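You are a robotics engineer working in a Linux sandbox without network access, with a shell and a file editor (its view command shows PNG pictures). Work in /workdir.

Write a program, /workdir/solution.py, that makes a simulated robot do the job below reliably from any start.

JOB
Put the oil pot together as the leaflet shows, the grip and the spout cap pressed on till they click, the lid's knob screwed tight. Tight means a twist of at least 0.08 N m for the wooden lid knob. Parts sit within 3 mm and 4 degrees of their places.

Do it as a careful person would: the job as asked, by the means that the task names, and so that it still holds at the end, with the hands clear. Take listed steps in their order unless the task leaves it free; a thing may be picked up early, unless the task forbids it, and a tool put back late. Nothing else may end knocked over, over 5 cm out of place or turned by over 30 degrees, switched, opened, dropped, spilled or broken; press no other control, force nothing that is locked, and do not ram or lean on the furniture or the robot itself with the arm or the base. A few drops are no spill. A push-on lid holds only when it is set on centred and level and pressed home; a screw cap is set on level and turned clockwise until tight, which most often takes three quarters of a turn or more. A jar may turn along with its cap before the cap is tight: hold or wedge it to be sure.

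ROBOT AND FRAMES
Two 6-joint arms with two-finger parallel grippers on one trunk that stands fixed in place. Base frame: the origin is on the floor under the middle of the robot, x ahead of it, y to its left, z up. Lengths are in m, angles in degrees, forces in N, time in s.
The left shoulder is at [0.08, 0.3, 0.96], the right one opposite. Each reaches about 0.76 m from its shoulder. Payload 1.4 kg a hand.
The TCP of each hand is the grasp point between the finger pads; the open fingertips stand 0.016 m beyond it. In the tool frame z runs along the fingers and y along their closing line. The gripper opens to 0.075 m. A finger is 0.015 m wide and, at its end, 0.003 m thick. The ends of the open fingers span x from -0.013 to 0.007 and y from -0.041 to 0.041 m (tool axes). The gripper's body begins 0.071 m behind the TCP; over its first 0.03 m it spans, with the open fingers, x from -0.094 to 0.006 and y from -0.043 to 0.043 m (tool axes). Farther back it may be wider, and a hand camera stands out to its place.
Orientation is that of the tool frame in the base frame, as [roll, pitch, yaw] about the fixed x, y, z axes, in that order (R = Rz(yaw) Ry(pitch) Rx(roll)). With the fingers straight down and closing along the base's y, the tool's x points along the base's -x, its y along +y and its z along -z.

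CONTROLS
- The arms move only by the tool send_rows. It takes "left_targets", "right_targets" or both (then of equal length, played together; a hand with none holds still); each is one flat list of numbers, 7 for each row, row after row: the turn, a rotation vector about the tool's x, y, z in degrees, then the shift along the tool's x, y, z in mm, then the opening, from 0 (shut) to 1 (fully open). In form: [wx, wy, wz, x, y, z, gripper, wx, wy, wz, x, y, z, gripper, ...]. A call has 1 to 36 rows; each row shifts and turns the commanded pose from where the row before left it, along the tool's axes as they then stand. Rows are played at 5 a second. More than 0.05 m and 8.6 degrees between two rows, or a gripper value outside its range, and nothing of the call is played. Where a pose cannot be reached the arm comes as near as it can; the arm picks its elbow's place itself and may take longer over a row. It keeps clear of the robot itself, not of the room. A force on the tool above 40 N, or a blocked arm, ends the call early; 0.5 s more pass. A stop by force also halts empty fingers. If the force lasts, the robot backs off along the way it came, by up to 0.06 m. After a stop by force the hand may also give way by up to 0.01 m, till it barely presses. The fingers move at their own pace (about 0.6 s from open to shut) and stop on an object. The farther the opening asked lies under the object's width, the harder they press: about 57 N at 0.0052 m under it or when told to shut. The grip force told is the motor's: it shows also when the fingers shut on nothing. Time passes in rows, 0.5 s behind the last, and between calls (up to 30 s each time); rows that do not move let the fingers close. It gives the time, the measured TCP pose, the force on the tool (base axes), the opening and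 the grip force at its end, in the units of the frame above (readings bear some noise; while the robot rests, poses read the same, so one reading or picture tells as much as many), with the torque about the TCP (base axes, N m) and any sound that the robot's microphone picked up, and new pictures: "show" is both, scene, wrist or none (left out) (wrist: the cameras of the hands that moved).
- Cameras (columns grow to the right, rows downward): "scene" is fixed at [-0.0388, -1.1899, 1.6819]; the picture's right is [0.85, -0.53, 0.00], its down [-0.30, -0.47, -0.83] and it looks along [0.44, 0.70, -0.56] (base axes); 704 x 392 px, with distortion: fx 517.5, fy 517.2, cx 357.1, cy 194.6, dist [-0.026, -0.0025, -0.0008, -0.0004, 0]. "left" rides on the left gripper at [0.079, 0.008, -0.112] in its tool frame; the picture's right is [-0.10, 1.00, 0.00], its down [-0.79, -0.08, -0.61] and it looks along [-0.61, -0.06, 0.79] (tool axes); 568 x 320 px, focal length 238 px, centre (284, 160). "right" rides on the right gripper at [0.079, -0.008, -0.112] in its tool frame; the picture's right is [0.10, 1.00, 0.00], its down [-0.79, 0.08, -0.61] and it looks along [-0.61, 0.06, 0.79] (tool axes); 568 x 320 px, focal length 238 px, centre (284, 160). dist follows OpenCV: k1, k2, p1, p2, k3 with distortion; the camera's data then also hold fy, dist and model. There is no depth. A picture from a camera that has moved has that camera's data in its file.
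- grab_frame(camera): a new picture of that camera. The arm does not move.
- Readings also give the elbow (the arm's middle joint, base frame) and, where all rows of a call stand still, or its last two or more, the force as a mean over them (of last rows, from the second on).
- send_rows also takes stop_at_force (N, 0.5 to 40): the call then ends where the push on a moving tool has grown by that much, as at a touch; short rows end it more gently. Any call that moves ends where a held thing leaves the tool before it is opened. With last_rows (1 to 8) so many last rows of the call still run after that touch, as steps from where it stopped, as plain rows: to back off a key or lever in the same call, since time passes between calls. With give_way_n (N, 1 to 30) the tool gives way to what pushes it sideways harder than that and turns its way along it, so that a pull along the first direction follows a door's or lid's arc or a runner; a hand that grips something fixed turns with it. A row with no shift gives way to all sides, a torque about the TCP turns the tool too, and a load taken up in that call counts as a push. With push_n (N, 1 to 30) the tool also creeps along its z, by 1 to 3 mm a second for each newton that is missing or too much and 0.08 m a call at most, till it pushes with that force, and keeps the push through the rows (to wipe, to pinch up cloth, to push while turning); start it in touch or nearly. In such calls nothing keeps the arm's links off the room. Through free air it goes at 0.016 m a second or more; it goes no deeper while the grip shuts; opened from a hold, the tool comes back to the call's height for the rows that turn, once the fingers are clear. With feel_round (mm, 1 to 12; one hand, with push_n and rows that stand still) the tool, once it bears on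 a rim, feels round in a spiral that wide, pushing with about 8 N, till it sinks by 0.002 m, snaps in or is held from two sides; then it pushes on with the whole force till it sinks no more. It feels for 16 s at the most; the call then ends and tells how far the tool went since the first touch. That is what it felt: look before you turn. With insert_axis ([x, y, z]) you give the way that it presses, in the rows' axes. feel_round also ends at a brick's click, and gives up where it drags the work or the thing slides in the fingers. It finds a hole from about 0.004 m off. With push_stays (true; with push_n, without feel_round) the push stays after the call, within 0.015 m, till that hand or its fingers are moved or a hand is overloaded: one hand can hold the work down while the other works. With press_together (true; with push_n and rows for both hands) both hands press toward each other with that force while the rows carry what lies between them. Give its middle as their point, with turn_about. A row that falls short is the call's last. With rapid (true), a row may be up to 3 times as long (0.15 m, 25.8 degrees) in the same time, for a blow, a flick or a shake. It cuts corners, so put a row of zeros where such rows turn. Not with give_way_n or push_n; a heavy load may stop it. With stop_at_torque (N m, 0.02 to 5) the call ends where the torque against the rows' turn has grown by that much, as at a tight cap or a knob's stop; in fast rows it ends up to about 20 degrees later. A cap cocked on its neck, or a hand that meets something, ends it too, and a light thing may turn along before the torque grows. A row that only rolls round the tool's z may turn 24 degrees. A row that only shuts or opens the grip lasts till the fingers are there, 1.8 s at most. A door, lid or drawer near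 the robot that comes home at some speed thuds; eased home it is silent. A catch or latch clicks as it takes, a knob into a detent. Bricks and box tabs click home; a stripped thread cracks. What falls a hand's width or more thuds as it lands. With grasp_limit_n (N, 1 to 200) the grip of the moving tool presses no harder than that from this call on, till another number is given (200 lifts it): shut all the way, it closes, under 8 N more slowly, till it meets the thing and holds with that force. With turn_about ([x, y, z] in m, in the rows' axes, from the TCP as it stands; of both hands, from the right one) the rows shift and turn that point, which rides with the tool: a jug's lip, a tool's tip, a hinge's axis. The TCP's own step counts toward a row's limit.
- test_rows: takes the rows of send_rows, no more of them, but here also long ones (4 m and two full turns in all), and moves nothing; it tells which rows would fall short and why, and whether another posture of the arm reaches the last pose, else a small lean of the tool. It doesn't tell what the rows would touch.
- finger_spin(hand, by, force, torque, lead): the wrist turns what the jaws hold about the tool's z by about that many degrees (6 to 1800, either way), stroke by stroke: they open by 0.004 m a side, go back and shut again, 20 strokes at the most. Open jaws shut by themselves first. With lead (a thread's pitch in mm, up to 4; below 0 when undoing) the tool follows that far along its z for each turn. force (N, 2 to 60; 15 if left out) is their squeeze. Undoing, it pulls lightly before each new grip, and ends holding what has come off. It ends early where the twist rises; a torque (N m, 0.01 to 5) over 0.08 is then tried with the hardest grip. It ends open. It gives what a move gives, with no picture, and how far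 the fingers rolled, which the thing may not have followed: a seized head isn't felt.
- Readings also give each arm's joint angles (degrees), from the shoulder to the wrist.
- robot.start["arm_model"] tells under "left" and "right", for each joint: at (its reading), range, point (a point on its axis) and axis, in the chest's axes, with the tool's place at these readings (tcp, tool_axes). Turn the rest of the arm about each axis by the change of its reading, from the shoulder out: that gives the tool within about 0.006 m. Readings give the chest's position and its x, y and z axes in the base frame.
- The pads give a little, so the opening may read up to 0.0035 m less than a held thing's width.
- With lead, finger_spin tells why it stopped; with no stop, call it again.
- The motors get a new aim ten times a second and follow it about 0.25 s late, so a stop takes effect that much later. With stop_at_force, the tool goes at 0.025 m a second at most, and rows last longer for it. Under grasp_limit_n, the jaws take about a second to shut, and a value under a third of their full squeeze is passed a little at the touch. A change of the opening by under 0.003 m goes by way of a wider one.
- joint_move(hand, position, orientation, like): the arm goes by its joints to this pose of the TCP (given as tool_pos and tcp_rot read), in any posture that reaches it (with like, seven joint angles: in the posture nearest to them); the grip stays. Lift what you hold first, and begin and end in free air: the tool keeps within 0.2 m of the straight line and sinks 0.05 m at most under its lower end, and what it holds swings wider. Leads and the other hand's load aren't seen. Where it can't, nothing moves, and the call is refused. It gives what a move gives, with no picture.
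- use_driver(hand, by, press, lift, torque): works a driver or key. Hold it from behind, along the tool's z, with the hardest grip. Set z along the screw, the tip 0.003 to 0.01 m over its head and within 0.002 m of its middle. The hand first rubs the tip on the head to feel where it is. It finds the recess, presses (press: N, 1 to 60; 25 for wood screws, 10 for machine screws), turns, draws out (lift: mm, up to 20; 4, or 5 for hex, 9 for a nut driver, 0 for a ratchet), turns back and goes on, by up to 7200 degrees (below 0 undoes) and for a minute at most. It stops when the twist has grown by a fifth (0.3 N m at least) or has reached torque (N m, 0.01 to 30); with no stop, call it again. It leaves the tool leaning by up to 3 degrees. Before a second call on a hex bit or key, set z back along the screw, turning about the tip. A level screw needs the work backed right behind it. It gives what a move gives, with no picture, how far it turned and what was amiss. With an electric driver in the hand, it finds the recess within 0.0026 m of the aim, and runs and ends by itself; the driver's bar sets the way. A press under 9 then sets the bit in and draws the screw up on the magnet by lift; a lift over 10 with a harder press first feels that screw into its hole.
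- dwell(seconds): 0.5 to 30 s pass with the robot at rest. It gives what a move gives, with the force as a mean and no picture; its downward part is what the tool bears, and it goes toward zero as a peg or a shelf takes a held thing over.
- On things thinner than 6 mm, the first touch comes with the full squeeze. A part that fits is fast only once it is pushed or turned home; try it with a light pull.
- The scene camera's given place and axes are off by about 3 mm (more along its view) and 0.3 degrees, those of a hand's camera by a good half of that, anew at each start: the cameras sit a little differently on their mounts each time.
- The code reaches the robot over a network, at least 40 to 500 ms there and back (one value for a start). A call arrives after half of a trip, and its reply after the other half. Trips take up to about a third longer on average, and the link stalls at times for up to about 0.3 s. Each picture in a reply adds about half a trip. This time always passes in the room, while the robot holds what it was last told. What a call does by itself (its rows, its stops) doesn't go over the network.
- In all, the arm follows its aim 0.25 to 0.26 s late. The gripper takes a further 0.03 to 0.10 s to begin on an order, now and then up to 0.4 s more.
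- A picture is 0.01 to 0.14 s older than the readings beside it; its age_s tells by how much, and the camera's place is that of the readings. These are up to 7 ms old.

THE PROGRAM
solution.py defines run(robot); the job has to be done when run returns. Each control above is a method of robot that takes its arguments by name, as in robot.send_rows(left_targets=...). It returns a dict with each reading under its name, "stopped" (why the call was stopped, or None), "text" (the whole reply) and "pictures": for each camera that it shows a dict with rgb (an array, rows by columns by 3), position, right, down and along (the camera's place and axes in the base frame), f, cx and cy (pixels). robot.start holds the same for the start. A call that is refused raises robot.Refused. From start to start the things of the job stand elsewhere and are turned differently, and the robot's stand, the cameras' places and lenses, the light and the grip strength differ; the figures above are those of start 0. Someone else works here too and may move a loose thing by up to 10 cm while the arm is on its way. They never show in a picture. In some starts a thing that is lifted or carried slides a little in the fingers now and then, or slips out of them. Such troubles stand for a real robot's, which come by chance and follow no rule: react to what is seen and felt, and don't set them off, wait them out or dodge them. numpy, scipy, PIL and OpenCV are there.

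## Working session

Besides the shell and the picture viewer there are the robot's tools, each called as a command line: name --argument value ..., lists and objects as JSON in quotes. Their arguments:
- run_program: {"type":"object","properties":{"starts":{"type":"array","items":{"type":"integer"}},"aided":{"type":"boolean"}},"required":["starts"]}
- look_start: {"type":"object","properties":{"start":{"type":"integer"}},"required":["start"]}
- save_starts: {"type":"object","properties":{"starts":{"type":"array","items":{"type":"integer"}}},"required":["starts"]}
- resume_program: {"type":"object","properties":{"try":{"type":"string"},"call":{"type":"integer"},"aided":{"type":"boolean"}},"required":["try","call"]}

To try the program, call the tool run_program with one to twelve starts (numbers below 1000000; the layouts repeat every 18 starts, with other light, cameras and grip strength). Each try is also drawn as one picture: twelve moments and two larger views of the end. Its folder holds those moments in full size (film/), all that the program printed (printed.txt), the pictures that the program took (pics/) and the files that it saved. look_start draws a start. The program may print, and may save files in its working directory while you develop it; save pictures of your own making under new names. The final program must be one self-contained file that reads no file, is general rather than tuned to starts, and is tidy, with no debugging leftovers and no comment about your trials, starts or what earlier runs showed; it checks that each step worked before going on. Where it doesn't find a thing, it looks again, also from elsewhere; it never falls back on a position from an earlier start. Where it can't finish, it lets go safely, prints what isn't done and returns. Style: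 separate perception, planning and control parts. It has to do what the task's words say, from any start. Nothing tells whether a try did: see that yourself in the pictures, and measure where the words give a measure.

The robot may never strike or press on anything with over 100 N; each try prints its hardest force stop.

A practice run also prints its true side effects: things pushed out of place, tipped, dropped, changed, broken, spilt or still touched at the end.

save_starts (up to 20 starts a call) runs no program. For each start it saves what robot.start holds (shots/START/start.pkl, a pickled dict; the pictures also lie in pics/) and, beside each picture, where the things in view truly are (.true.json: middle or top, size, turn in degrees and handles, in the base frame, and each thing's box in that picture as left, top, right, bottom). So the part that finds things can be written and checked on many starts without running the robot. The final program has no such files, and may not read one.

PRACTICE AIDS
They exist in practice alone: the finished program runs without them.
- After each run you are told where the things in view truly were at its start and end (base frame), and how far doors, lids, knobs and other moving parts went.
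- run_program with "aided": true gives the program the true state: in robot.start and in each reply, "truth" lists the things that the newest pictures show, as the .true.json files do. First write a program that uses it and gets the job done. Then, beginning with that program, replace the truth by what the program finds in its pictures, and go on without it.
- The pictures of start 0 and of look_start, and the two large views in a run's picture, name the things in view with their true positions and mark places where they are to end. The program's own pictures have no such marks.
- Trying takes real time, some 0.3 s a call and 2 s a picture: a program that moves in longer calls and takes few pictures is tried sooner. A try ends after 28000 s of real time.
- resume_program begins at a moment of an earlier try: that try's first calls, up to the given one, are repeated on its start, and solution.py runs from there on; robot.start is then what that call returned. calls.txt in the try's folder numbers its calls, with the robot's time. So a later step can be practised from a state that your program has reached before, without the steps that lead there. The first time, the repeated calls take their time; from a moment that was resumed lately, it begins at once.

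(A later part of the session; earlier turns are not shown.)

run_program --starts '[286,287,288,289,290,291,292,293,294,295,296,298]'

```text
start 286: the program ran to its end; ended at 1294 s after 671 calls; force stops 0; side effects: none; picture: runs/048_start286/film.png
truly, at the start (base frame, m): oil pot middle [0.541, 0.034, 0.838], turned -85.0 degrees; filter cup middle [0.397, 0.166, 0.827], turned -4.0 degrees; charcoal cartridge middle [0.368, -0.319, 0.809], turned 173.0 degrees; mesh strainer middle [0.498, -0.217, 0.8], turned -90.0 degrees; oil pot lid middle [0.427, 0.322, 0.805], turned -90.0 degrees; wooden lid knob middle [0.374, -0.24, 0.801], turned 79.0 degrees; wooden grip middle [0.522, 0.326, 0.821], turned 48.0 degrees; spout cap middle [0.374, -0.031, 0.797], turned 176.0 degrees; chilli middle [0.645, -0.3, 0.813], turned -96.0 degrees; chilli middle [0.685, -0.3, 0.812], turned -82.0 degrees; green prep board middle [0.47, -0.013, 0.784], turned -90.0 degrees; garlic bulb middle [0.75, -0.25, 0.828], turned -90.0 degrees; wooden board middle [0.75, -0.295, 0.791], turned 0.0 degrees; oil pot leaflet middle [0.715, -0.005, 0.9], turned -90.0 degrees; dry goods cupboard door middle [0.369, -0.246, 0.448], turned to 0.0 degrees (shut 0.0, open 108.0); ginger root middle [0.84, -0.295, 0.816], turned -70.0 degrees
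truly, at the end (base frame, m): oil pot middle [0.542, 0.033, 0.838], turned -86.0 degrees; filter cup middle [0.542, 0.042, 0.871], turned 3.0 degrees; mesh strainer middle [0.527, 0.04, 0.9], turned -86.0 degrees; oil pot lid middle [0.54, 0.04, 0.924], turned -142.0 degrees; wooden lid knob middle [0.54, 0.04, 0.945], turned 86.0 degrees; wooden grip middle [0.548, -0.056, 0.843], turned 45.0 degrees; spout cap middle [0.535, 0.124, 0.879], turned -156.0 degrees; chilli middle [0.645, -0.3, 0.813], turned -96.0 degrees; right knob of the stove middle [0.625, 0.6, 0.832], turned to 0.0 degrees (shut 0.0, open 160.0); chilli middle [0.685, -0.3, 0.812], turned -82.0 degrees
truly, parts that move: dry goods cupboard door turns from 0 (shut) to 108 (open) degrees: 0 at the start, 0 to 0 on the way, 0 at the end; right knob of the stove turns from 0 (shut) to 160 (open) degrees: 0 at the start, 0 to 0 on the way, 0 at the end; top drawer slides from 0 (shut) to 475 (open) mm: 0 at the start, 0 to 0 on the way, 0 at the end; second drawer slides from 0 (shut) to 475 (open) mm: 0 at the start, 0 to 0 on the way, 0 at the end
Done: find the parts.
Done: put the grip on.
Done: put the cap on.
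Done: put the cup on.
Setback: stopped in row 14 (right hand): the held thing left the tool; the commanded pose is now the measured one.
Setback: stopped in row 8 (right hand): the held thing left the tool; the commanded pose is now the measured one.
Setback: stopped in row 15 (right hand): the held thing left the tool; the commanded pose is now the measured one.
Done: put the cartridge on.
Done: put the strainer on.
Done: put the lid on.
Done: put the knob on.
Done: screw the knob tight.
Done: set the strainer and the lid straight.
The oil pot is put together.

start 287: the program ran to its end; ended at 1063 s after 518 calls; force stops 0; side effects: none; picture: runs/048_start287/film.png
truly, at the start (base frame, m): oil pot middle [0.432, -0.102, 0.838], turned -3.0 degrees; filter cup middle [0.51, 0.095, 0.827], turned -90.0 degrees; charcoal cartridge middle [0.545, -0.515, 0.806], turned 34.0 degrees; mesh strainer middle [0.516, -0.276, 0.8], turned 16.0 degrees; oil pot lid middle [0.538, 0.252, 0.805], turned 173.0 degrees; wooden lid knob middle [0.395, -0.478, 0.801], turned 8.0 degrees; wooden grip middle [0.365, -0.255, 0.821], turned 113.0 degrees; spout cap middle [0.406, 0.085, 0.797], turned 121.0 degrees; green prep board middle [0.47, -0.1, 0.784], turned -90.0 degrees; right knob of the stove middle [0.625, 0.5, 0.832], turned to 0.0 degrees (shut 0.0, open 160.0); chilli middle [0.645, -0.4, 0.813], turned -96.0 degrees
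truly, at the end (base frame, m): oil pot middle [0.432, -0.102, 0.838], turned -3.0 degrees; filter cup middle [0.424, -0.101, 0.871], turned -124.0 degrees; mesh strainer middle [0.424, -0.113, 0.9], turned -2.0 degrees; oil pot lid middle [0.426, -0.101, 0.924], turned 119.0 degrees; wooden lid knob middle [0.426, -0.101, 0.945], turned 44.0 degrees; wooden grip middle [0.522, -0.106, 0.843], turned 99.0 degrees; right knob of the stove middle [0.625, 0.5, 0.832], turned to 0.0 degrees (shut 0.0, open 160.0); green prep board middle [0.47, -0.1, 0.784], turned -90.0 degrees; chilli middle [0.645, -0.4, 0.813], turned -96.0 degrees; chilli middle [0.685, -0.4, 0.812], turned -82.0 degrees
truly, parts that move: right knob of the stove turns from 0 (shut) to 160 (open) degrees: 0 at the start, 0 to 0 on the way, 0 at the end; top drawer slides from 0 (shut) to 475 (open) mm: 0 at the start, 0 to 0 on the way, 0 at the end; dry goods cupboard door turns from 0 (shut) to 108 (open) degrees: 0 at the start, 0 to 0 on the way, 0 at the end; second drawer slides from 0 (shut) to 475 (open) mm: 0 at the start, 0 to 0 on the way, 0 at the end; third drawer slides from 0 (shut) to 475 (open) mm: 0 at the start, 0 to 0 on the way, 0 at the end
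Done: find the parts.
Done: put the grip on.
Done: put the cap on.
Done: put the cup on.
Setback: stopped in row 10 (right hand): the held thing left the tool; the commanded pose is now the measured one.
Setback: stopped in row 4 (right hand): the held thing left the tool; the commanded pose is now the measured one.
Done: put the cartridge on.
Done: put the strainer on.
Done: put the lid on.
Done: put the knob on.
Done: screw the knob tight.
Done: set the strainer and the lid straight.
The oil pot is put together.

start 288: the program ran to its end; ended at 1032 s after 540 calls; force stops 0; side effects: none; picture: runs/048_start288/film.png
truly, at the start (base frame, m): oil pot middle [0.517, -0.17, 0.838], turned 104.0 degrees; filter cup middle [0.51, 0.045, 0.827], turned -90.0 degrees; charcoal cartridge middle [0.54, -0.544, 0.809], turned 61.0 degrees; mesh strainer middle [0.497, -0.355, 0.8], turned -90.0 degrees; oil pot lid middle [0.407, 0.222, 0.805], turned -147.0 degrees; wooden lid knob middle [0.444, -0.521, 0.801], turned 87.0 degrees; wooden grip middle [0.391, -0.14, 0.821], turned 32.0 degrees; spout cap middle [0.375, -0.345, 0.797], turned -115.0 degrees; green prep board middle [0.47, -0.15, 0.784], turned -90.0 degrees; right knob of the stove middle [0.625, 0.45, 0.832], turned to 0.0 degrees (shut 0.0, open 160.0)
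truly, at the end (base frame, m): oil pot middle [0.475, -0.119, 0.838], turned 93.0 degrees; filter cup middle [0.477, -0.127, 0.871], turned -84.0 degrees; mesh strainer middle [0.488, -0.126, 0.9], turned 94.0 degrees; oil pot lid middle [0.475, -0.125, 0.924], turned 168.0 degrees; wooden lid knob middle [0.475, -0.125, 0.945], turned 139.0 degrees; wooden grip middle [0.47, -0.029, 0.843], turned 10.0 degrees; spout cap middle [0.48, -0.21, 0.879], turned -94.0 degrees; green prep board middle [0.47, -0.15, 0.784], turned -90.0 degrees; right knob of the stove middle [0.625, 0.45, 0.832], turned to 0.0 degrees (shut 0.0, open 160.0); chilli middle [0.645, -0.45, 0.813], turned -96.0 degrees; chilli middle [0.685, -0.45, 0.812], turned -82.0 degrees
truly, parts that move: right knob of the stove turns from 0 (shut) to 160 (open) degrees: 0 at the start, 0 to 0 on the way, 0 at the end; top drawer slides from 0 (shut) to 475 (open) mm: 0 at the start, 0 to 0 on the way, 0 at the end; second drawer slides from 0 (shut) to 475 (open) mm: 0 at the start, 0 to 0 on the way, 0 at the end; third drawer slides from 0 (shut) to 475 (open) mm: 0 at the start, 0 to 0 on the way, 0 at the end; dry goods cupboard door turns from 0 (shut) to 108 (open) degrees: 0 at the start, 0 to 0 on the way, 0 at the end
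Done: find the parts.
Done: put the grip on.
Done: put the cap on.
Done: put the cup on.
Done: put the cartridge on.
Done: put the strainer on.
Done: put the lid on.
Done: put the knob on.
Done: screw the knob tight.
Done: set the strainer and the lid straight.
The oil pot is put together.

start 289: the program ran to its end; ended at 1036 s after 480 calls; force stops 0; side effects: none; picture: runs/048_start289/film.png
truly, at the start (base frame, m): oil pot middle [0.496, 0.007, 0.838], turned -91.0 degrees; filter cup middle [0.508, 0.208, 0.827], turned -91.0 degrees; charcoal cartridge middle [0.411, -0.347, 0.809], turned -106.0 degrees; mesh strainer middle [0.489, -0.191, 0.8], turned -91.0 degrees; oil pot lid middle [0.408, 0.4, 0.805], turned -102.0 degrees; wooden lid knob middle [0.378, -0.249, 0.801], turned 36.0 degrees; wooden grip middle [0.362, 0.077, 0.821], turned 93.0 degrees; spout cap middle [0.393, 0.019, 0.797], turned -51.0 degrees; green prep board middle [0.466, 0.014, 0.784], turned -91.0 degrees; white bowl with a dark rim middle [0.68, 0.25, 0.81], turned -90.0 degrees
truly, at the end (base frame, m): oil pot middle [0.504, 0.035, 0.838], turned -92.0 degrees; filter cup middle [0.505, 0.04, 0.871], turned -92.0 degrees; mesh strainer middle [0.49, 0.042, 0.9], turned -93.0 degrees; oil pot lid middle [0.504, 0.041, 0.924], turned -178.0 degrees; wooden lid knob middle [0.504, 0.041, 0.945], turned 32.0 degrees; wooden grip middle [0.5, -0.055, 0.843], turned 60.0 degrees; chilli middle [0.645, -0.3, 0.813], turned -96.0 degrees; right knob of the stove middle [0.625, 0.6, 0.832], turned to 0.0 degrees (shut 0.0, open 160.0); chilli middle [0.685, -0.3, 0.812], turned -82.0 degrees
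truly, parts that move: right knob of the stove turns from 0 (shut) to 160 (open) degrees: 0 at the start, 0 to 0 on the way, 0 at the end; top drawer slides from 0 (shut) to 475 (open) mm: 0 at the start, 0 to 0 on the way, 0 at the end; second drawer slides from 0 (shut) to 475 (open) mm: 0 at the start, 0 to 0 on the way, 0 at the end; third drawer slides from 0 (shut) to 475 (open) mm: 0 at the start, 0 to 0 on the way, 0 at the end; dry goods cupboard door turns from 0 (shut) to 108 (open) degrees: 0 at the start, 0 to 0 on the way, 0 at the end; right pan cupboard door turns from 0 (shut) to 108 (open) degrees: 0 at the start, 0 to 0 on the way, 0 at the end
Done: find the parts.
Done: put the grip on.
Done: put the cap on.
Done: put the cup on.
Done: put the cartridge on.
Done: put the strainer on.
Done: put the lid on.
Done: put the knob on.
Done: screw the knob tight.
Done: set the strainer and the lid straight.
The oil pot is put together.

start 290: the program ran to its end; ended at 1187 s after 526 calls; force stops 0; side effects: none; picture: runs/048_start290/film.png
truly, at the start (base frame, m): oil pot middle [0.434, -0.001, 0.838], turned -19.0 degrees; filter cup middle [0.46, 0.195, 0.827], turned -90.0 degrees; charcoal cartridge middle [0.447, -0.331, 0.809], turned -90.0 degrees; mesh strainer middle [0.447, -0.205, 0.8], turned -90.0 degrees; oil pot lid middle [0.367, 0.41, 0.804], turned 23.0 degrees; wooden lid knob middle [0.33, -0.391, 0.801], turned 49.0 degrees; wooden grip middle [0.479, 0.332, 0.821], turned -121.0 degrees; spout cap middle [0.322, 0.182, 0.797], turned -132.0 degrees; chilli middle [0.595, -0.3, 0.813], turned -96.0 degrees; chilli middle [0.635, -0.3, 0.812], turned -82.0 degrees; garlic bulb middle [0.7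, -0.25, 0.828], turned -90.0 degrees; wooden board middle [0.7, -0.295, 0.791], turned 0.0 degrees; green prep board middle [0.42, 0.0, 0.784], turned -90.0 degrees; oil pot leaflet middle [0.665, -0.005, 0.9], turned -90.0 degrees; dry goods cupboard door middle [0.319, -0.246, 0.448], turned to 0.0 degrees (shut 0.0, open 108.0)
truly, at the end (base frame, m): oil pot middle [0.434, -0.001, 0.838], turned -21.0 degrees; filter cup middle [0.426, 0.002, 0.871], turned -107.0 degrees; mesh strainer middle [0.423, -0.011, 0.9], turned -20.0 degrees; oil pot lid middle [0.428, 0.002, 0.924], turned -86.0 degrees; wooden lid knob middle [0.428, 0.002, 0.945], turned 103.0 degrees; wooden grip middle [0.518, -0.033, 0.843], turned -137.0 degrees; chilli middle [0.595, -0.3, 0.813], turned -96.0 degrees; right knob of the stove middle [0.575, 0.6, 0.832], turned to 0.0 degrees (shut 0.0, open 160.0); chilli middle [0.635, -0.3, 0.812], turned -82.0 degrees; white bowl with a dark rim middle [0.63, 0.25, 0.81], turned -90.0 degrees; top drawer middle [0.521, 0.182, 0.672], slid to 0.0 (shut 0.0, open 0.475)
truly, parts that move: dry goods cupboard door turns from 0 (shut) to 108 (open) degrees: 0 at the start, 0 to 0 on the way, 0 at the end; right knob of the stove turns from 0 (shut) to 160 (open) degrees: 0 at the start, 0 to 0 on the way, 0 at the end; top drawer slides from 0 (shut) to 475 (open) mm: 0 at the start, 0 to 0 on the way, 0 at the end; second drawer slides from 0 (shut) to 475 (open) mm: 0 at the start, 0 to 0 on the way, 0 at the end; third drawer slides from 0 (shut) to 475 (open) mm: 0 at the start, 0 to 0 on the way, 0 at the end
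Done: find the parts.
Done: put the grip on.
Done: put the cap on.
Done: put the cup on.
Done: put the cartridge on.
Setback: stopped in row 10 (right hand): the held thing left the tool; the commanded pose is now the measured one.
Done: put the strainer on.
Done: put the lid on.
Done: put the knob on.
Done: screw the knob tight.
Done: set the strainer and the lid straight.
The oil pot is put together.

start 291: the program ran to its end; ended at 1145 s after 542 calls; force stops 0; side effects: none; picture: runs/048_start291/film.png
truly, at the start (base frame, m): oil pot middle [0.516, 0.001, 0.838], turned 71.0 degrees; filter cup middle [0.539, 0.194, 0.827], turned 89.0 degrees; charcoal cartridge middle [0.373, -0.244, 0.809], turned -168.0 degrees; mesh strainer middle [0.498, -0.33, 0.8], turned 78.0 degrees; oil pot lid middle [0.409, 0.35, 0.805], turned -73.0 degrees; wooden lid knob middle [0.371, -0.17, 0.801], turned 95.0 degrees; wooden grip middle [0.367, -0.032, 0.821], turned 52.0 degrees; spout cap middle [0.399, 0.017, 0.797], turned 111.0 degrees; chilli middle [0.645, -0.3, 0.813], turned -96.0 degrees; chilli middle [0.685, -0.3, 0.812], turned -82.0 degrees; green prep board middle [0.47, 0.0, 0.784], turned -90.0 degrees; wooden board middle [0.75, -0.295, 0.791], turned 0.0 degrees; oil pot leaflet middle [0.715, -0.005, 0.9], turned -90.0 degrees; dry goods cupboard door middle [0.369, -0.246, 0.448], turned to 0.0 degrees (shut 0.0, open 108.0); ginger root middle [0.84, -0.295, 0.816], turned -70.0 degrees
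truly, at the end (base frame, m): oil pot middle [0.516, 0.0, 0.838], turned 71.0 degrees; filter cup middle [0.515, -0.007, 0.871], turned 61.0 degrees; mesh strainer middle [0.527, -0.012, 0.9], turned 70.0 degrees; oil pot lid middle [0.513, -0.007, 0.924], turned -121.0 degrees; wooden lid knob middle [0.513, -0.007, 0.945], turned 118.0 degrees; spout cap middle [0.486, -0.086, 0.879], turned 116.0 degrees; chilli middle [0.645, -0.3, 0.813], turned -96.0 degrees; right knob of the stove middle [0.625, 0.6, 0.832], turned to 0.0 degrees (shut 0.0, open 160.0)
truly, parts that move: dry goods cupboard door turns from 0 (shut) to 108 (open) degrees: 0 at the start, 0 to 0 on the way, 0 at the end; right knob of the stove turns from 0 (shut) to 160 (open) degrees: 0 at the start, 0 to 0 on the way, 0 at the end; top drawer slides from 0 (shut) to 475 (open) mm: 0 at the start, 0 to 0 on the way, 0 at the end; second drawer slides from 0 (shut) to 475 (open) mm: 0 at the start, 0 to 0 on the way, 0 at the end
Done: find the parts.
Done: put the grip on.
Setback: the cap is not where it was.
Done: put the cap on.
Done: put the cup on.
Done: put the cartridge on.
Done: put the strainer on.
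Done: put the lid on.
Done: put the knob on.
Done: screw the knob tight.
Done: set the strainer and the lid straight.
The oil pot is put together.

start 292: the program ran to its end; ended at 1072 s after 531 calls; force stops 0; side effects: none; picture: runs/048_start292/film.png
truly, at the start (base frame, m): oil pot middle [0.462, -0.133, 0.838], turned 178.0 degrees; filter cup middle [0.504, 0.034, 0.827], turned -70.0 degrees; charcoal cartridge middle [0.505, -0.393, 0.809], turned -114.0 degrees; mesh strainer middle [0.497, -0.269, 0.8], turned -90.0 degrees; oil pot lid middle [0.453, 0.342, 0.805], turned -108.0 degrees; wooden lid knob middle [0.47, -0.458, 0.801], turned 145.0 degrees; wooden grip middle [0.368, 0.081, 0.821], turned 137.0 degrees; white bowl with a dark rim middle [0.68, 0.2, 0.81], turned -90.0 degrees; top drawer middle [0.571, 0.131, 0.672], slid to 0.0 (shut 0.0, open 0.475); right knob of the stove middle [0.625, 0.55, 0.832], turned to 0.0 degrees (shut 0.0, open 160.0); green prep board middle [0.47, -0.064, 0.784], turned -90.0 degrees; second drawer middle [0.571, 0.131, 0.553], slid to 0.0 (shut 0.0, open 0.475); saucepan middle [0.752, 0.426, 0.967], turned -125.0 degrees; right pan support middle [0.8, 0.494, 0.898], turned -90.0 degrees
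truly, at the end (base frame, m): oil pot middle [0.464, -0.134, 0.838], turned 179.0 degrees; filter cup middle [0.472, -0.134, 0.871], turned -74.0 degrees; mesh strainer middle [0.47, -0.12, 0.9], turned 179.0 degrees; oil pot lid middle [0.47, -0.134, 0.924], turned 125.0 degrees; wooden lid knob middle [0.47, -0.134, 0.945], turned 161.0 degrees; wooden grip middle [0.374, -0.132, 0.843], turned 117.0 degrees; spout cap middle [0.555, -0.136, 0.879], turned 177.0 degrees; chilli middle [0.645, -0.35, 0.813], turned -96.0 degrees; green prep board middle [0.471, -0.064, 0.784], turned -90.0 degrees; chilli middle [0.685, -0.35, 0.812], turned -82.0 degrees
truly, parts that move: top drawer slides from 0 (shut) to 475 (open) mm: 0 at the start, 0 to 0 on the way, 0 at the end; right knob of the stove turns from 0 (shut) to 160 (open) degrees: 0 at the start, 0 to 0 on the way, 0 at the end; second drawer slides from 0 (shut) to 475 (open) mm: 0 at the start, 0 to 0 on the way, 0 at the end; dry goods cupboard door turns from 0 (shut) to 108 (open) degrees: 0 at the start, 0 to 0 on the way, 0 at the end; third drawer slides from 0 (shut) to 475 (open) mm: 0 at the start, 0 to 0 on the way, 0 at the end
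Done: find the parts.
Done: put the grip on.
Done: put the cap on.
Done: put the cup on.
Done: put the cartridge on.
Setback: stopped in row 2 (right hand): the held thing left the tool; the commanded pose is now the measured one.
Setback: stopped in row 13 (right hand): the held thing left the tool; the commanded pose is now the measured one.
Done: put the strainer on.
Done: put the lid on.
Done: put the knob on.
Done: screw the knob tight.
Done: set the strainer and the lid straight.
The oil pot is put together.

start 293: the program ran to its end; ended at 831 s after 140 calls; force stops 0; side effects: none; picture: runs/048_start293/film.png
truly, at the start (base frame, m): oil pot middle [0.446, -0.057, 0.838], turned -89.0 degrees; filter cup middle [0.453, 0.145, 0.827], turned -89.0 degrees; charcoal cartridge middle [0.322, -0.242, 0.809], turned 46.0 degrees; mesh strainer middle [0.445, -0.254, 0.8], turned -178.0 degrees; oil pot lid middle [0.36, 0.309, 0.805], turned 26.0 degrees; wooden lid knob middle [0.429, -0.385, 0.801], turned 19.0 degrees; wooden grip middle [0.312, -0.11, 0.821], turned -82.0 degrees; spout cap middle [0.344, 0.133, 0.797], turned -113.0 degrees; green prep board middle [0.416, -0.051, 0.784], turned -89.0 degrees; white bowl with a dark rim middle [0.63, 0.2, 0.81], turned -90.0 degrees; right knob of the stove middle [0.575, 0.55, 0.832], turned to 0.0 degrees (shut 0.0, open 160.0); chilli middle [0.595, -0.35, 0.813], turned -96.0 degrees; oil pot leaflet middle [0.665, -0.055, 0.9], turned -90.0 degrees
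truly, at the end (base frame, m): oil pot middle [0.446, -0.057, 0.838], turned -89.0 degrees; filter cup middle [0.389, 0.159, 0.827], turned -89.0 degrees; charcoal cartridge middle [0.322, -0.242, 0.809], turned 46.0 degrees; mesh strainer middle [0.445, -0.254, 0.8], turned -178.0 degrees; oil pot lid middle [0.36, 0.309, 0.805], turned 26.0 degrees; wooden lid knob middle [0.429, -0.385, 0.801], turned 19.0 degrees; wooden grip middle [0.447, -0.147, 0.843], turned -99.0 degrees; spout cap middle [0.344, 0.133, 0.797], turned -113.0 degrees; chilli middle [0.595, -0.35, 0.813], turned -96.0 degrees; right knob of the stove middle [0.575, 0.55, 0.832], turned to 0.0 degrees (shut 0.0, open 160.0); chilli middle [0.635, -0.35, 0.812], turned -82.0 degrees; green prep board middle [0.416, -0.051, 0.784], turned -89.0 degrees; white bowl with a dark rim middle [0.63, 0.2, 0.81], turned -90.0 degrees
truly, parts that move: right knob of the stove turns from 0 (shut) to 160 (open) degrees: 0 at the start, 0 to 0 on the way, 0 at the end; top drawer slides from 0 (shut) to 475 (open) mm: 0 at the start, 0 to 0 on the way, 0 at the end; second drawer slides from 0 (shut) to 475 (open) mm: 0 at the start, 0 to 0 on the way, 0 at the end; dry goods cupboard door turns from 0 (shut) to 108 (open) degrees: 0 at the start, 0 to 0 on the way, 0 at the end
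Done: find the parts.
Done: put the grip on.
Setback: neither hand can get at the cap.
Setback: neither hand can get at the cap.
Setback: neither hand can get at the cap.
Setback: neither hand can get at the cap.
Setback: neither hand can get at the cap.
Setback: neither hand can get at the cap.
Setback: neither hand can get at the cap.
Setback: neither hand can get at the cap.
Setback: neither hand can get at the cap.
Setback: neither hand can get at the cap.
Setback: neither hand can get at the cap.
Setback: neither hand can get at the cap.
Setback: neither hand can get at the cap.
Setback: neither hand can get at the cap.
Setback: neither hand can get at the cap.
Setback: neither hand can get at the cap.
Not done: put the cap on; put the cup on; put the cartridge on; put the strainer on; put the lid on; put the knob on; screw the knob tight; set the strainer and the lid straight.

start 294: the program ran to its end; ended at 1068 s after 574 calls; force stops 0; side effects: none; picture: runs/048_start294/film.png
truly, at the start (base frame, m): oil pot middle [0.531, -0.035, 0.838], turned 178.0 degrees; filter cup middle [0.56, 0.145, 0.827], turned -90.0 degrees; charcoal cartridge middle [0.427, -0.312, 0.809], turned -96.0 degrees; mesh strainer middle [0.552, -0.383, 0.8], turned -92.0 degrees; oil pot lid middle [0.508, 0.314, 0.805], turned -122.0 degrees; wooden lid knob middle [0.43, -0.409, 0.801], turned 34.0 degrees; wooden grip middle [0.451, 0.177, 0.821], turned -3.0 degrees; spout cap middle [0.428, -0.222, 0.797], turned 26.0 degrees; green prep board middle [0.52, -0.05, 0.784], turned -90.0 degrees; chilli middle [0.695, -0.35, 0.813], turned -96.0 degrees; chilli middle [0.735, -0.35, 0.812], turned -82.0 degrees; garlic bulb middle [0.8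, -0.3, 0.828], turned -90.0 degrees; wooden board middle [0.8, -0.345, 0.791], turned 0.0 degrees; oil pot leaflet middle [0.765, -0.055, 0.9], turned -90.0 degrees; dry goods cupboard door middle [0.419, -0.296, 0.448], turned to 0.0 degrees (shut 0.0, open 108.0)
truly, at the end (base frame, m): oil pot middle [0.532, -0.036, 0.838], turned 179.0 degrees; filter cup middle [0.539, -0.034, 0.871], turned -91.0 degrees; mesh strainer middle [0.538, -0.022, 0.9], turned 179.0 degrees; oil pot lid middle [0.538, -0.035, 0.924], turned -161.0 degrees; wooden lid knob middle [0.538, -0.035, 0.945], turned 74.0 degrees; wooden grip middle [0.442, -0.034, 0.843], turned -16.0 degrees; spout cap middle [0.623, -0.037, 0.879], turned 31.0 degrees
truly, parts that move: dry goods cupboard door turns from 0 (shut) to 108 (open) degrees: 0 at the start, 0 to 0 on the way, 0 at the end; right knob of the stove turns from 0 (shut) to 160 (open) degrees: 0 at the start, 0 to 0 on the way, 0 at the end; top drawer slides from 0 (shut) to 475 (open) mm: 0 at the start, 0 to 0 on the way, 0 at the end; second drawer slides from 0 (shut) to 475 (open) mm: 0 at the start, 0 to 0 on the way, 0 at the end; third drawer slides from 0 (shut) to 475 (open) mm: 0 at the start, 0 to 0 on the way, 0 at the end
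Done: find the parts.
Done: put the grip on.
Done: put the cap on.
Done: put the cup on.
Done: put the cartridge on.
Done: put the strainer on.
Done: put the lid on.
Done: put the knob on.
Done: screw the knob tight.
Done: set the strainer and the lid straight.
The oil pot is put together.

start 295: the program ran to its end; ended at 963 s after 505 calls; force stops 0; side effects: none; picture: runs/048_start295/film.png
truly, at the start (base frame, m): oil pot middle [0.5, 0.043, 0.838], turned -90.0 degrees; filter cup middle [0.53, 0.228, 0.827], turned 173.0 degrees; charcoal cartridge middle [0.501, -0.259, 0.809], turned 77.0 degrees; mesh strainer middle [0.497, -0.155, 0.8], turned -90.0 degrees; oil pot lid middle [0.42, 0.457, 0.805], turned 26.0 degrees; wooden lid knob middle [0.423, -0.316, 0.801], turned 170.0 degrees; wooden grip middle [0.396, -0.119, 0.821], turned -178.0 degrees; spout cap middle [0.384, -0.215, 0.797], turned 43.0 degrees; chilli middle [0.645, -0.25, 0.813], turned -96.0 degrees; green prep board middle [0.47, 0.05, 0.784], turned -90.0 degrees; top drawer middle [0.571, 0.232, 0.672], slid to 0.0 (shut 0.0, open 0.475); white bowl with a dark rim middle [0.68, 0.3, 0.81], turned -90.0 degrees; chilli middle [0.685, -0.25, 0.812], turned -82.0 degrees; wooden board middle [0.75, -0.245, 0.791], turned 0.0 degrees; garlic bulb middle [0.75, -0.2, 0.828], turned -90.0 degrees; second drawer middle [0.571, 0.232, 0.553], slid to 0.0 (shut 0.0, open 0.475)
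truly, at the end (base frame, m): oil pot middle [0.5, 0.043, 0.838], turned -90.0 degrees; filter cup middle [0.501, 0.05, 0.871], turned 153.0 degrees; mesh strainer middle [0.487, 0.05, 0.9], turned -90.0 degrees; oil pot lid middle [0.5, 0.049, 0.924], turned -76.0 degrees; wooden lid knob middle [0.5, 0.049, 0.945], turned -166.0 degrees; wooden grip middle [0.499, -0.047, 0.843], turned 170.0 degrees; spout cap middle [0.501, 0.134, 0.879], turned 79.0 degrees; chilli middle [0.645, -0.25, 0.813], turned -96.0 degrees; green prep board middle [0.47, 0.05, 0.784], turned -90.0 degrees; white bowl with a dark rim middle [0.68, 0.3, 0.81], turned -90.0 degrees
truly, parts that move: top drawer slides from 0 (shut) to 475 (open) mm: 0 at the start, 0 to 0 on the way, 0 at the end; second drawer slides from 0 (shut) to 475 (open) mm: 0 at the start, 0 to 0 on the way, 0 at the end; right knob of the stove turns from 0 (shut) to 160 (open) degrees: 0 at the start, 0 to 0 on the way, 0 at the end; dry goods cupboard door turns from 0 (shut) to 108 (open) degrees: 0 at the start, 0 to 0 on the way, 0 at the end; third drawer slides from 0 (shut) to 475 (open) mm: 0 at the start, 0 to 0 on the way, 0 at the end
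Done: find the parts.
Done: put the grip on.
Done: put the cap on.
Done: put the cup on.
Done: put the cartridge on.
Done: put the strainer on.
Done: put the lid on.
Done: put the knob on.
Done: screw the knob tight.
Done: set the strainer and the lid straight.
The oil pot is put together.

start 296: the program ran to its end; ended at 1008 s after 540 calls; force stops 0; side effects: none; picture: runs/048_start296/film.png
truly, at the start (base frame, m): oil pot middle [0.502, -0.143, 0.838], turned -90.0 degrees; filter cup middle [0.511, 0.059, 0.827], turned -90.0 degrees; charcoal cartridge middle [0.384, -0.343, 0.809], turned -79.0 degrees; mesh strainer middle [0.499, -0.341, 0.8], turned -90.0 degrees; oil pot lid middle [0.415, 0.258, 0.805], turned -108.0 degrees; wooden lid knob middle [0.53, -0.446, 0.801], turned 42.0 degrees; wooden grip middle [0.376, -0.084, 0.821], turned 169.0 degrees; spout cap middle [0.423, -0.424, 0.797], turned 98.0 degrees; right knob of the stove middle [0.625, 0.45, 0.832], turned to 0.0 degrees (shut 0.0, open 160.0)
truly, at the end (base frame, m): oil pot middle [0.503, -0.143, 0.838], turned -90.0 degrees; filter cup middle [0.502, -0.135, 0.871], turned -112.0 degrees; mesh strainer middle [0.49, -0.136, 0.9], turned -91.0 degrees; oil pot lid middle [0.503, -0.135, 0.924], turned 87.0 degrees; wooden lid knob middle [0.503, -0.135, 0.945], turned -50.0 degrees; wooden grip middle [0.502, -0.233, 0.843], turned 146.0 degrees; spout cap middle [0.504, -0.052, 0.879], turned 151.0 degrees; green prep board middle [0.472, -0.136, 0.784], turned -90.0 degrees; right knob of the stove middle [0.625, 0.45, 0.832], turned to 0.0 degrees (shut 0.0, open 160.0); chilli middle [0.645, -0.45, 0.813], turned -96.0 degrees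; chilli middle [0.685, -0.45, 0.812], turned -82.0 degrees
truly, parts that move: right knob of the stove turns from 0 (shut) to 160 (open) degrees: 0 at the start, 0 to 0 on the way, 0 at the end; top drawer slides from 0 (shut) to 475 (open) mm: 0 at the start, 0 to 0 on the way, 0 at the end; second drawer slides from 0 (shut) to 475 (open) mm: 0 at the start, 0 to 0 on the way, 0 at the end; dry goods cupboard door turns from 0 (shut) to 108 (open) degrees: 0 at the start, 0 to 0 on the way, 0 at the end; right pan cupboard door turns from 0 (shut) to 108 (open) degrees: 0 at the start, 0 to 0 on the way, 0 at the end
Done: find the parts.
Done: put the grip on.
Done: put the cap on.
Done: put the cup on.
Done: put the cartridge on.
Done: put the strainer on.
Done: put the lid on.
Done: put the knob on.
Done: screw the knob tight.
Done: set the strainer and the lid straight.
The oil pot is put together.

start 298: the program ran to its end; ended at 1394 s after 628 calls; force stops 0; side effects: none; picture: runs/048_start298/film.png
truly, at the start (base frame, m): oil pot middle [0.578, -0.061, 0.838], turned 100.0 degrees; filter cup middle [0.541, 0.193, 0.827], turned -174.0 degrees; charcoal cartridge middle [0.437, -0.463, 0.806], turned 19.0 degrees; mesh strainer middle [0.562, -0.397, 0.8], turned 16.0 degrees; oil pot lid middle [0.52, 0.361, 0.804], turned 75.0 degrees; wooden lid knob middle [0.421, -0.215, 0.801], turned 102.0 degrees; wooden grip middle [0.543, -0.241, 0.821], turned -11.0 degrees; spout cap middle [0.391, -0.065, 0.791], turned 90.0 degrees; green prep board middle [0.52, -0.05, 0.784], turned -90.0 degrees
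truly, at the end (base frame, m): oil pot middle [0.578, -0.062, 0.838], turned 100.0 degrees; filter cup middle [0.58, -0.067, 0.871], turned 159.0 degrees; mesh strainer middle [0.592, -0.066, 0.9], turned 99.0 degrees; oil pot lid middle [0.579, -0.068, 0.924], turned -9.0 degrees; wooden lid knob middle [0.579, -0.068, 0.945], turned 102.0 degrees; wooden grip middle [0.562, 0.027, 0.843], turned -13.0 degrees; spout cap middle [0.595, -0.151, 0.879], turned 6.0 degrees
truly, parts that move: right knob of the stove turns from 0 (shut) to 160 (open) degrees: 0 at the start, 0 to 0 on the way, 0 at the end; top drawer slides from 0 (shut) to 475 (open) mm: 0 at the start, 0 to 0 on the way, 0 at the end; dry goods cupboard door turns from 0 (shut) to 108 (open) degrees: 0 at the start, 0 to 0 on the way, 0 at the end; second drawer slides from 0 (shut) to 475 (open) mm: 0 at the start, 0 to 0 on the way, 0 at the end; third drawer slides from 0 (shut) to 475 (open) mm: 0 at the start, 0 to 0 on the way, 0 at the end
Done: find the parts.
Done: put the grip on.
Setback: the cap is not where it was.
Done: put the cap on.
Done: put the cup on.
Setback: the cartridge does not go in.
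Done: put the cartridge on.
Setback: stopped in row 11 (right hand): the held thing left the tool; the commanded pose is now the measured one.
Done: put the strainer on.
Done: put the lid on.
Done: put the knob on.
Done: screw the knob tight.
Done: set the strainer and the lid straight.
The oil pot is put together.
```

```bash
cd /workdir && python dev/meas.py <<'E'
286 542 33 -86 542 42 527 40 -86 540 40
287 432 -102 -3 424 -101 424 -113 -2 426 -101
288 475 -119 93 477 -127 488 -126 94 475 -125
289 504 35 -92 505 40 490 42 -93 504 41
290 434 -1 -21 426 2 423 -11 -20 428 2
291 516 0 71 515 -7 527 -12 70 513 -7
292 464 -134 179 472 -134 470 -120 179 470 -134
294 532 -36 179 539 -34 538 -22 179 538 -35
295 500 43 -90 501 50 487 50 -90 500 49
296 503 -143 -90 502 -135 490 -136 -91 503 -135
298 578 -62 100 580 -67 592 -66 99 579 -68
E
sed -n 1,66p src/f_planning.py; sed -n 218,352p src/f_planning.py; ls runs/048_start293/pics | head -60 | tr '\n' ' '
```

```text
286 cup 2.1 strainer 1.4 lid 1.5 mm; strainer turn 0
287 cup 1.2 strainer 2.2 lid 1.2 mm; strainer turn 1
288 cup 1.9 strainer 1.3 lid 1.1 mm; strainer turn 1
289 cup 2.1 strainer 1.0 lid 1.0 mm; strainer turn -1
290 cup 1.5 strainer 0.2 lid 0.7 mm; strainer turn 1
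291 cup 1.3 strainer 1.0 lid 0.8 mm; strainer turn -1
292 cup 1.0 strainer 1.4 lid 1.0 mm; strainer turn 0
294 cup 2.1 strainer 1.4 lid 1.5 mm; strainer turn 0
295 cup 1.0 strainer 0.5 lid 1.0 mm; strainer turn 0
296 cup 1.4 strainer 0.6 lid 1.0 mm; strainer turn -1
298 cup 2.0 strainer 1.0 lid 0.9 mm; strainer turn -1
# ======================================================================================
# Planning
# ======================================================================================

CRUISE = BOARD_TOP + 0.115  # over all that stands on the board
LIFT = 0.05
RELEASE = 2 * MM
TIGHT_PLAY = 2.5 * MM
RUN_UP = 8 * MM
TAB_LEAD = 1 * DEG  # screwing the knob on drags the strainer the other way
TAB_UPHILL = upright((0, 0, 0), -90 * DEG)  # turns a leaning strainer so that its tab is at the top

# How each part is pinched: the points (mm, with the fingers closing along y) where the lowest corner of the
# fingertips may go, the width between the pads, the play to leave a side when closing in, and the best lean.
Pinch = namedtuple("Pinch", "points width play lean")
PINCHES = {name: Pinch(np.array(points) * MM, width * MM, play * MM, lean * DEG) for name, points, width, play, lean in (
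    ("grip", [(0, 0, 36)], 27.8, 8, 15), ("cap", [(0, 0, 5)], 21.8, 8, 15),
    ("cup", [(0, 51, 62), (0, -51, 62)], 1.5, 8, 15), ("cartridge", [(1, 0, 30)], 55.8, 8, 20),
    ("strainer", [(-72, 0, 11), (68, 0, 11)], 22.4, 8, 15), ("lid", [(0, 0, 17)], 23.4, 8, 15),
    ("knob", [(0, 0, 8)], 33.8, 8, 20))}

Carry = namedtuple("Carry", "cost hand pick")  # pick: the tool's pose in the part's axes


def tool_axes(heading, lean):
    """Fingers pointing down and leaning toward the heading, with a level closing line."""
    return rotation(UP * heading) @ rotation([0, -lean, 0]) @ np.diag([-1.0, 1, -1])


def outlook(chain, inward, reach, height):
    """A tool pose high over the worktop, turned from straight ahead toward the robot's middle."""
    heading = -np.sign(chain.base[1]) * inward
    return frame(chain.base + rotation(UP * heading) @ [reach, 0, height], tool_axes(heading, 8 * DEG))


def rest_pose(chain):
    return outlook(chain, -20 * DEG, 0.24, 0.08)


def survey_poses(scene, hand):
    middle = 0.47 if scene.board is None else scene.board[:, 0].mean()
    reach = np.clip(middle - 0.14, 0.26, 0.36)
    return [outlook(scene.chains[hand], turn * DEG, reach + more, 0.07) for turn, more in ((-20, 0), (10, 0), (40, 0.03))]


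def pinching(point, lean):
    """The tool's pose, closing along y, with the lowest corner of its fingertips as low as the point under its pads."""
    axes = tool_axes(0, lean)
    return frame(point + UP * max(((PAD - TIP_CORNERS) @ axes[2]).max(), 5 * MM) - axes @ PAD, axes)


@functools.lru_cache(maxsize=None)
def grasps(name):
    """The ways to hold the part, each with its lean and the tool poses (part's axes) that are alike to the part."""
    ways = []
    leans = np.arange(0, 65, 5) if name in ("strainer", "lid") else np.arange(-150, 155, 5)
    for lean, (side, point) in itertools.product(leans * DEG, enumerate(PINCHES[name].points)):
        tool = pinching(point, lean)
        spins = [(90, -90)[side]] if name == "strainer" else range(0, 360, 12)
        ways.append((lean, [upright((0, 0, 0), spin * DEG) @ tool for spin in spins]))
    if name == "strainer":  # and by its tab from underneath, for when it lies upturned
        for lean, side in itertools.product(np.arange(-30, 31, 10) * DEG, (-1, 1)):
            underside = frame(UP * SHAPES[name].height, rotation([0, np.pi, 0]) @ rotation(UP * side * 90 * DEG))
            ways.append((lean, [underside @ pinching(np.array([-70 * side, 0, 2]) * MM, lean)]))
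    return ways

        return best


def carry_bounds(name, start, end):
    """For each hand and grasp the least that a carry can cost, and the share of its lean in that; lowest first."""
    leans = [(lean - PINCHES[name].lean) ** 2 / (25 * DEG) ** 2 for lean, _ in grasps(name)]
    return sorted((leans[key[1]] + start.least(key) + end.least(key), leans[key[1]], key) for key in start.choices)


def plan_carry(name, start, end):
    """The best hand and grasp to take the part from one stop to another."""
    best = Carry(np.inf, None, None)
    for bound, leaning, key in carry_bounds(name, start, end):
        if bound >= best.cost:
            break
        taking, pick = start.best(key)
        if leaning + taking + end.best(key)[0] < best.cost:
            best = Carry(leaning + taking + end.best(key)[0], key[0], pick)
    return best


def free_places(scene, name, tilt):
    """Poses on the board in which the part, at this tilt, is clear of the others."""
    shape, margin = SHAPES[name], min(SHAPES[name].radius + 0.03, 0.06)
    others = [(SHAPES[part], inverse(scene.pose(part))) for part in scene.local if part != name]
    headings = np.arange(0, 360, 30 if name == "strainer" or tilt else 360) * DEG
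    grid = [np.arange(low + margin, high - margin, 0.06) for low, high in scene.board.T]
    for x, y, heading in itertools.product(*grid, headings):
        pose = shifted(resting(name, tilt, heading) @ TAB_UPHILL, (x, y, BOARD_TOP))
        if all(other.distance(apply(to_other @ pose, shape.skin())).min() > 0.03 for other, to_other in others):
            yield pose


def plan_relay(scene, name, start, holds=None):
    """A carry to a place on the board from which, gripped anew, the part can go on; and that place."""
    end = next_stop(scene, name)
    tilts = [180] if scene.is_upturned(name) else [0, 100] if 90 in TILTS[name] else [0]
    best = np.inf, Carry(np.inf, None, None), None
    for tilt in tilts:
        options = []
        for pose in free_places(scene, name, tilt * DEG):
            onward = Stop(scene, name, pose, LIFT, PINCHES[name].play)
            place = Stop(scene, name, pose, LIFT, RELEASE, holds) if holds else onward
            bound = carry_bounds(name, start or place, place)[0][0] + carry_bounds(name, onward, end)[0][0]
            options.append((bound, place, onward))
        for bound, place, onward in sorted(options, key=lambda item: item[0])[:25]:
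            if bound >= best[0]:
                break
            first = plan_carry(name, start or place, place)
            cost = first.cost + plan_carry(name, onward, end).cost + length(place.pose[:3, 3] - scene.middle(name))
            if cost < best[0]:
                best = cost, first, place.pose
        if best[2] is not None:
            break
    return best[1:]


def seat_pose(scene, name):
    """Where the part goes: between the middles of the pot and of the part under it, if it has play there."""
    pot, foot = scene.pose("pot"), apply(scene.pose(SEATS[name].carrier), SEATS[name].foot)
    if name in ("strainer", "lid"):
        foot = foot + np.clip(apply(pot, foot_on_pot(name)) - foot, -MM, MM)
    return frame(foot, pot[:3, :3] @ rotation(UP * TAB_LEAD * (name == "strainer")))


def seat_stop(scene, name, holds=None):
    """The part's place on the pot. The fingers that hold the cartridge may not fit all the way down."""
    pose, short = seat_pose(scene, name), 0.02 if name == "cartridge" else 0.0
    rise = max(SEATS[name].depth + 0.014, CRUISE - pose[2, 3])
    return Stop(scene, name, raised(pose, short), rise - short, RELEASE, holds)


def rim_stop(scene, name, holds=None):
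    """A roomy place on the board where the strainer, stood on its rim with its tab up, will tip onto its foot."""
    def cost(spot):
        from_part, from_pot = (length(spot - scene.middle(part)) for part in (name, "pot"))
        return 15 * abs(spot[0] - scene.board[:, 0].mean()) + 0.4 / from_pot + 6 * from_part

    standing = resting(name, 84 * DEG, 0) @ TAB_UPHILL
    for spot in sorted(np.unique([pose[:3, 3] for pose in free_places(scene, name, 0)], axis=0), key=cost):
        stop = Stop(scene, name, shifted(standing, spot + [0.04, 0, 0]), LIFT, RELEASE, holds)
        if plan_carry(name, stop, stop).hand:
            return stop
    return None


def next_stop(scene, name, holds=None):
    """Where the part has to go next."""
    return scene.is_upturned(name) and rim_stop(scene, name, holds) or seat_stop(scene, name, holds)


def taking_stop(scene, name, play):
    pose = scene.pose(name)
    rise = max(LIFT, CRUISE - apply(pose, PINCHES[name].points[0])[2])
    if scene.carrier[name]:
        rise = max(SEATS[name].depth + 0.014 - scene.misfit(name)[2], 0.03)
    return Stop(scene, name, pose, rise, play)


def holding(scene, name):
    """The hold that a hand now has on the part, in the form that stops take."""
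    spins = [0] if name == "strainer" else range(0, 360, 6)
    return {(scene.carrier[name], 0): [upright((0, 0, 0), spin * DEG) @ inverse(scene.local[name]) for spin in spins]}


def plan_taking(scene, name):
    """Where and how to take the part: so that it can go straight on, or else by way of the board."""
    for play in (PINCHES[name].play, TIGHT_PLAY):
        start = taking_stop(scene, name, play)
        carry = plan_carry(name, start, next_stop(scene, name))
        carry = carry if carry.hand else plan_relay(scene, name, start)[0]
        if carry.hand:
            break
    return start, carry


def plan_lift(scene, name, rise):
    """The shift that raises the held part and, where the way is clear, draws it in from the worktop's edge."""
    hand = scene.carrier[name]
    space, opening = Space(scene, hand), scene.readings[hand].opening
    shift = np.array([np.clip(scene.board[0, 0] + 0.07 - scene.middle(name)[0], 0, rise), 0, rise])
    path = [shifted(scene.pose(hand), shift * share) for share in np.linspace(0.2, 1, 5)]
    clear = all(np.isfinite(space.strain(tool)) and space.gap(tool, opening) > 0.015 for tool in path)
    return shift if clear else UP * rise


def plan_aside(scene, name):
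    """The nearest place on the board where the held part can be set down, leaning if it has to; or None."""
    for tilt in np.radians([0, 100, 180, *range(-10, 180, 20)]):
        for pose in sorted(free_places(scene, name, tilt), key=lambda pose: length(pose[:3, 3] - scene.middle(name))):
            stop = Stop(scene, name, pose, LIFT, RELEASE, holding(scene, name))
            if plan_carry(name, stop, stop).hand:
                return pose
    return None

000_left.json 000_left.png 000_right.json 000_right.png 000_scene.json 000_scene.png 004_scene.json 004_scene.png 006_left.json 006_left.png 009_left.json 009_left.png 012_left.json 012_left.png 016_right.json 016_right.png 019_right.json 019_right.png 021_right.json 021_right.png 027_right.json 027_right.png 029_right.json 029_right.png 040_right.json 040_right.png 043_right.json 043_right.png 046_left.json 046_left.png 053_right.json 053_right.png 054_left.json 054_left.png 076_right.json 076_right.png 077_left.json 077_left.png 081_left.json 081_left.png 085_left.json 085_left.png 087_left.json 087_left.png 090_left.json 090_left.png 093_left.json 093_left.png 096_left.json 096_left.png 098_left.json 098_left.png 100_left.json 100_left.png 103_left.json 103_left.png 105_left.json 105_left.png 107_left.json 107_left.png 
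```

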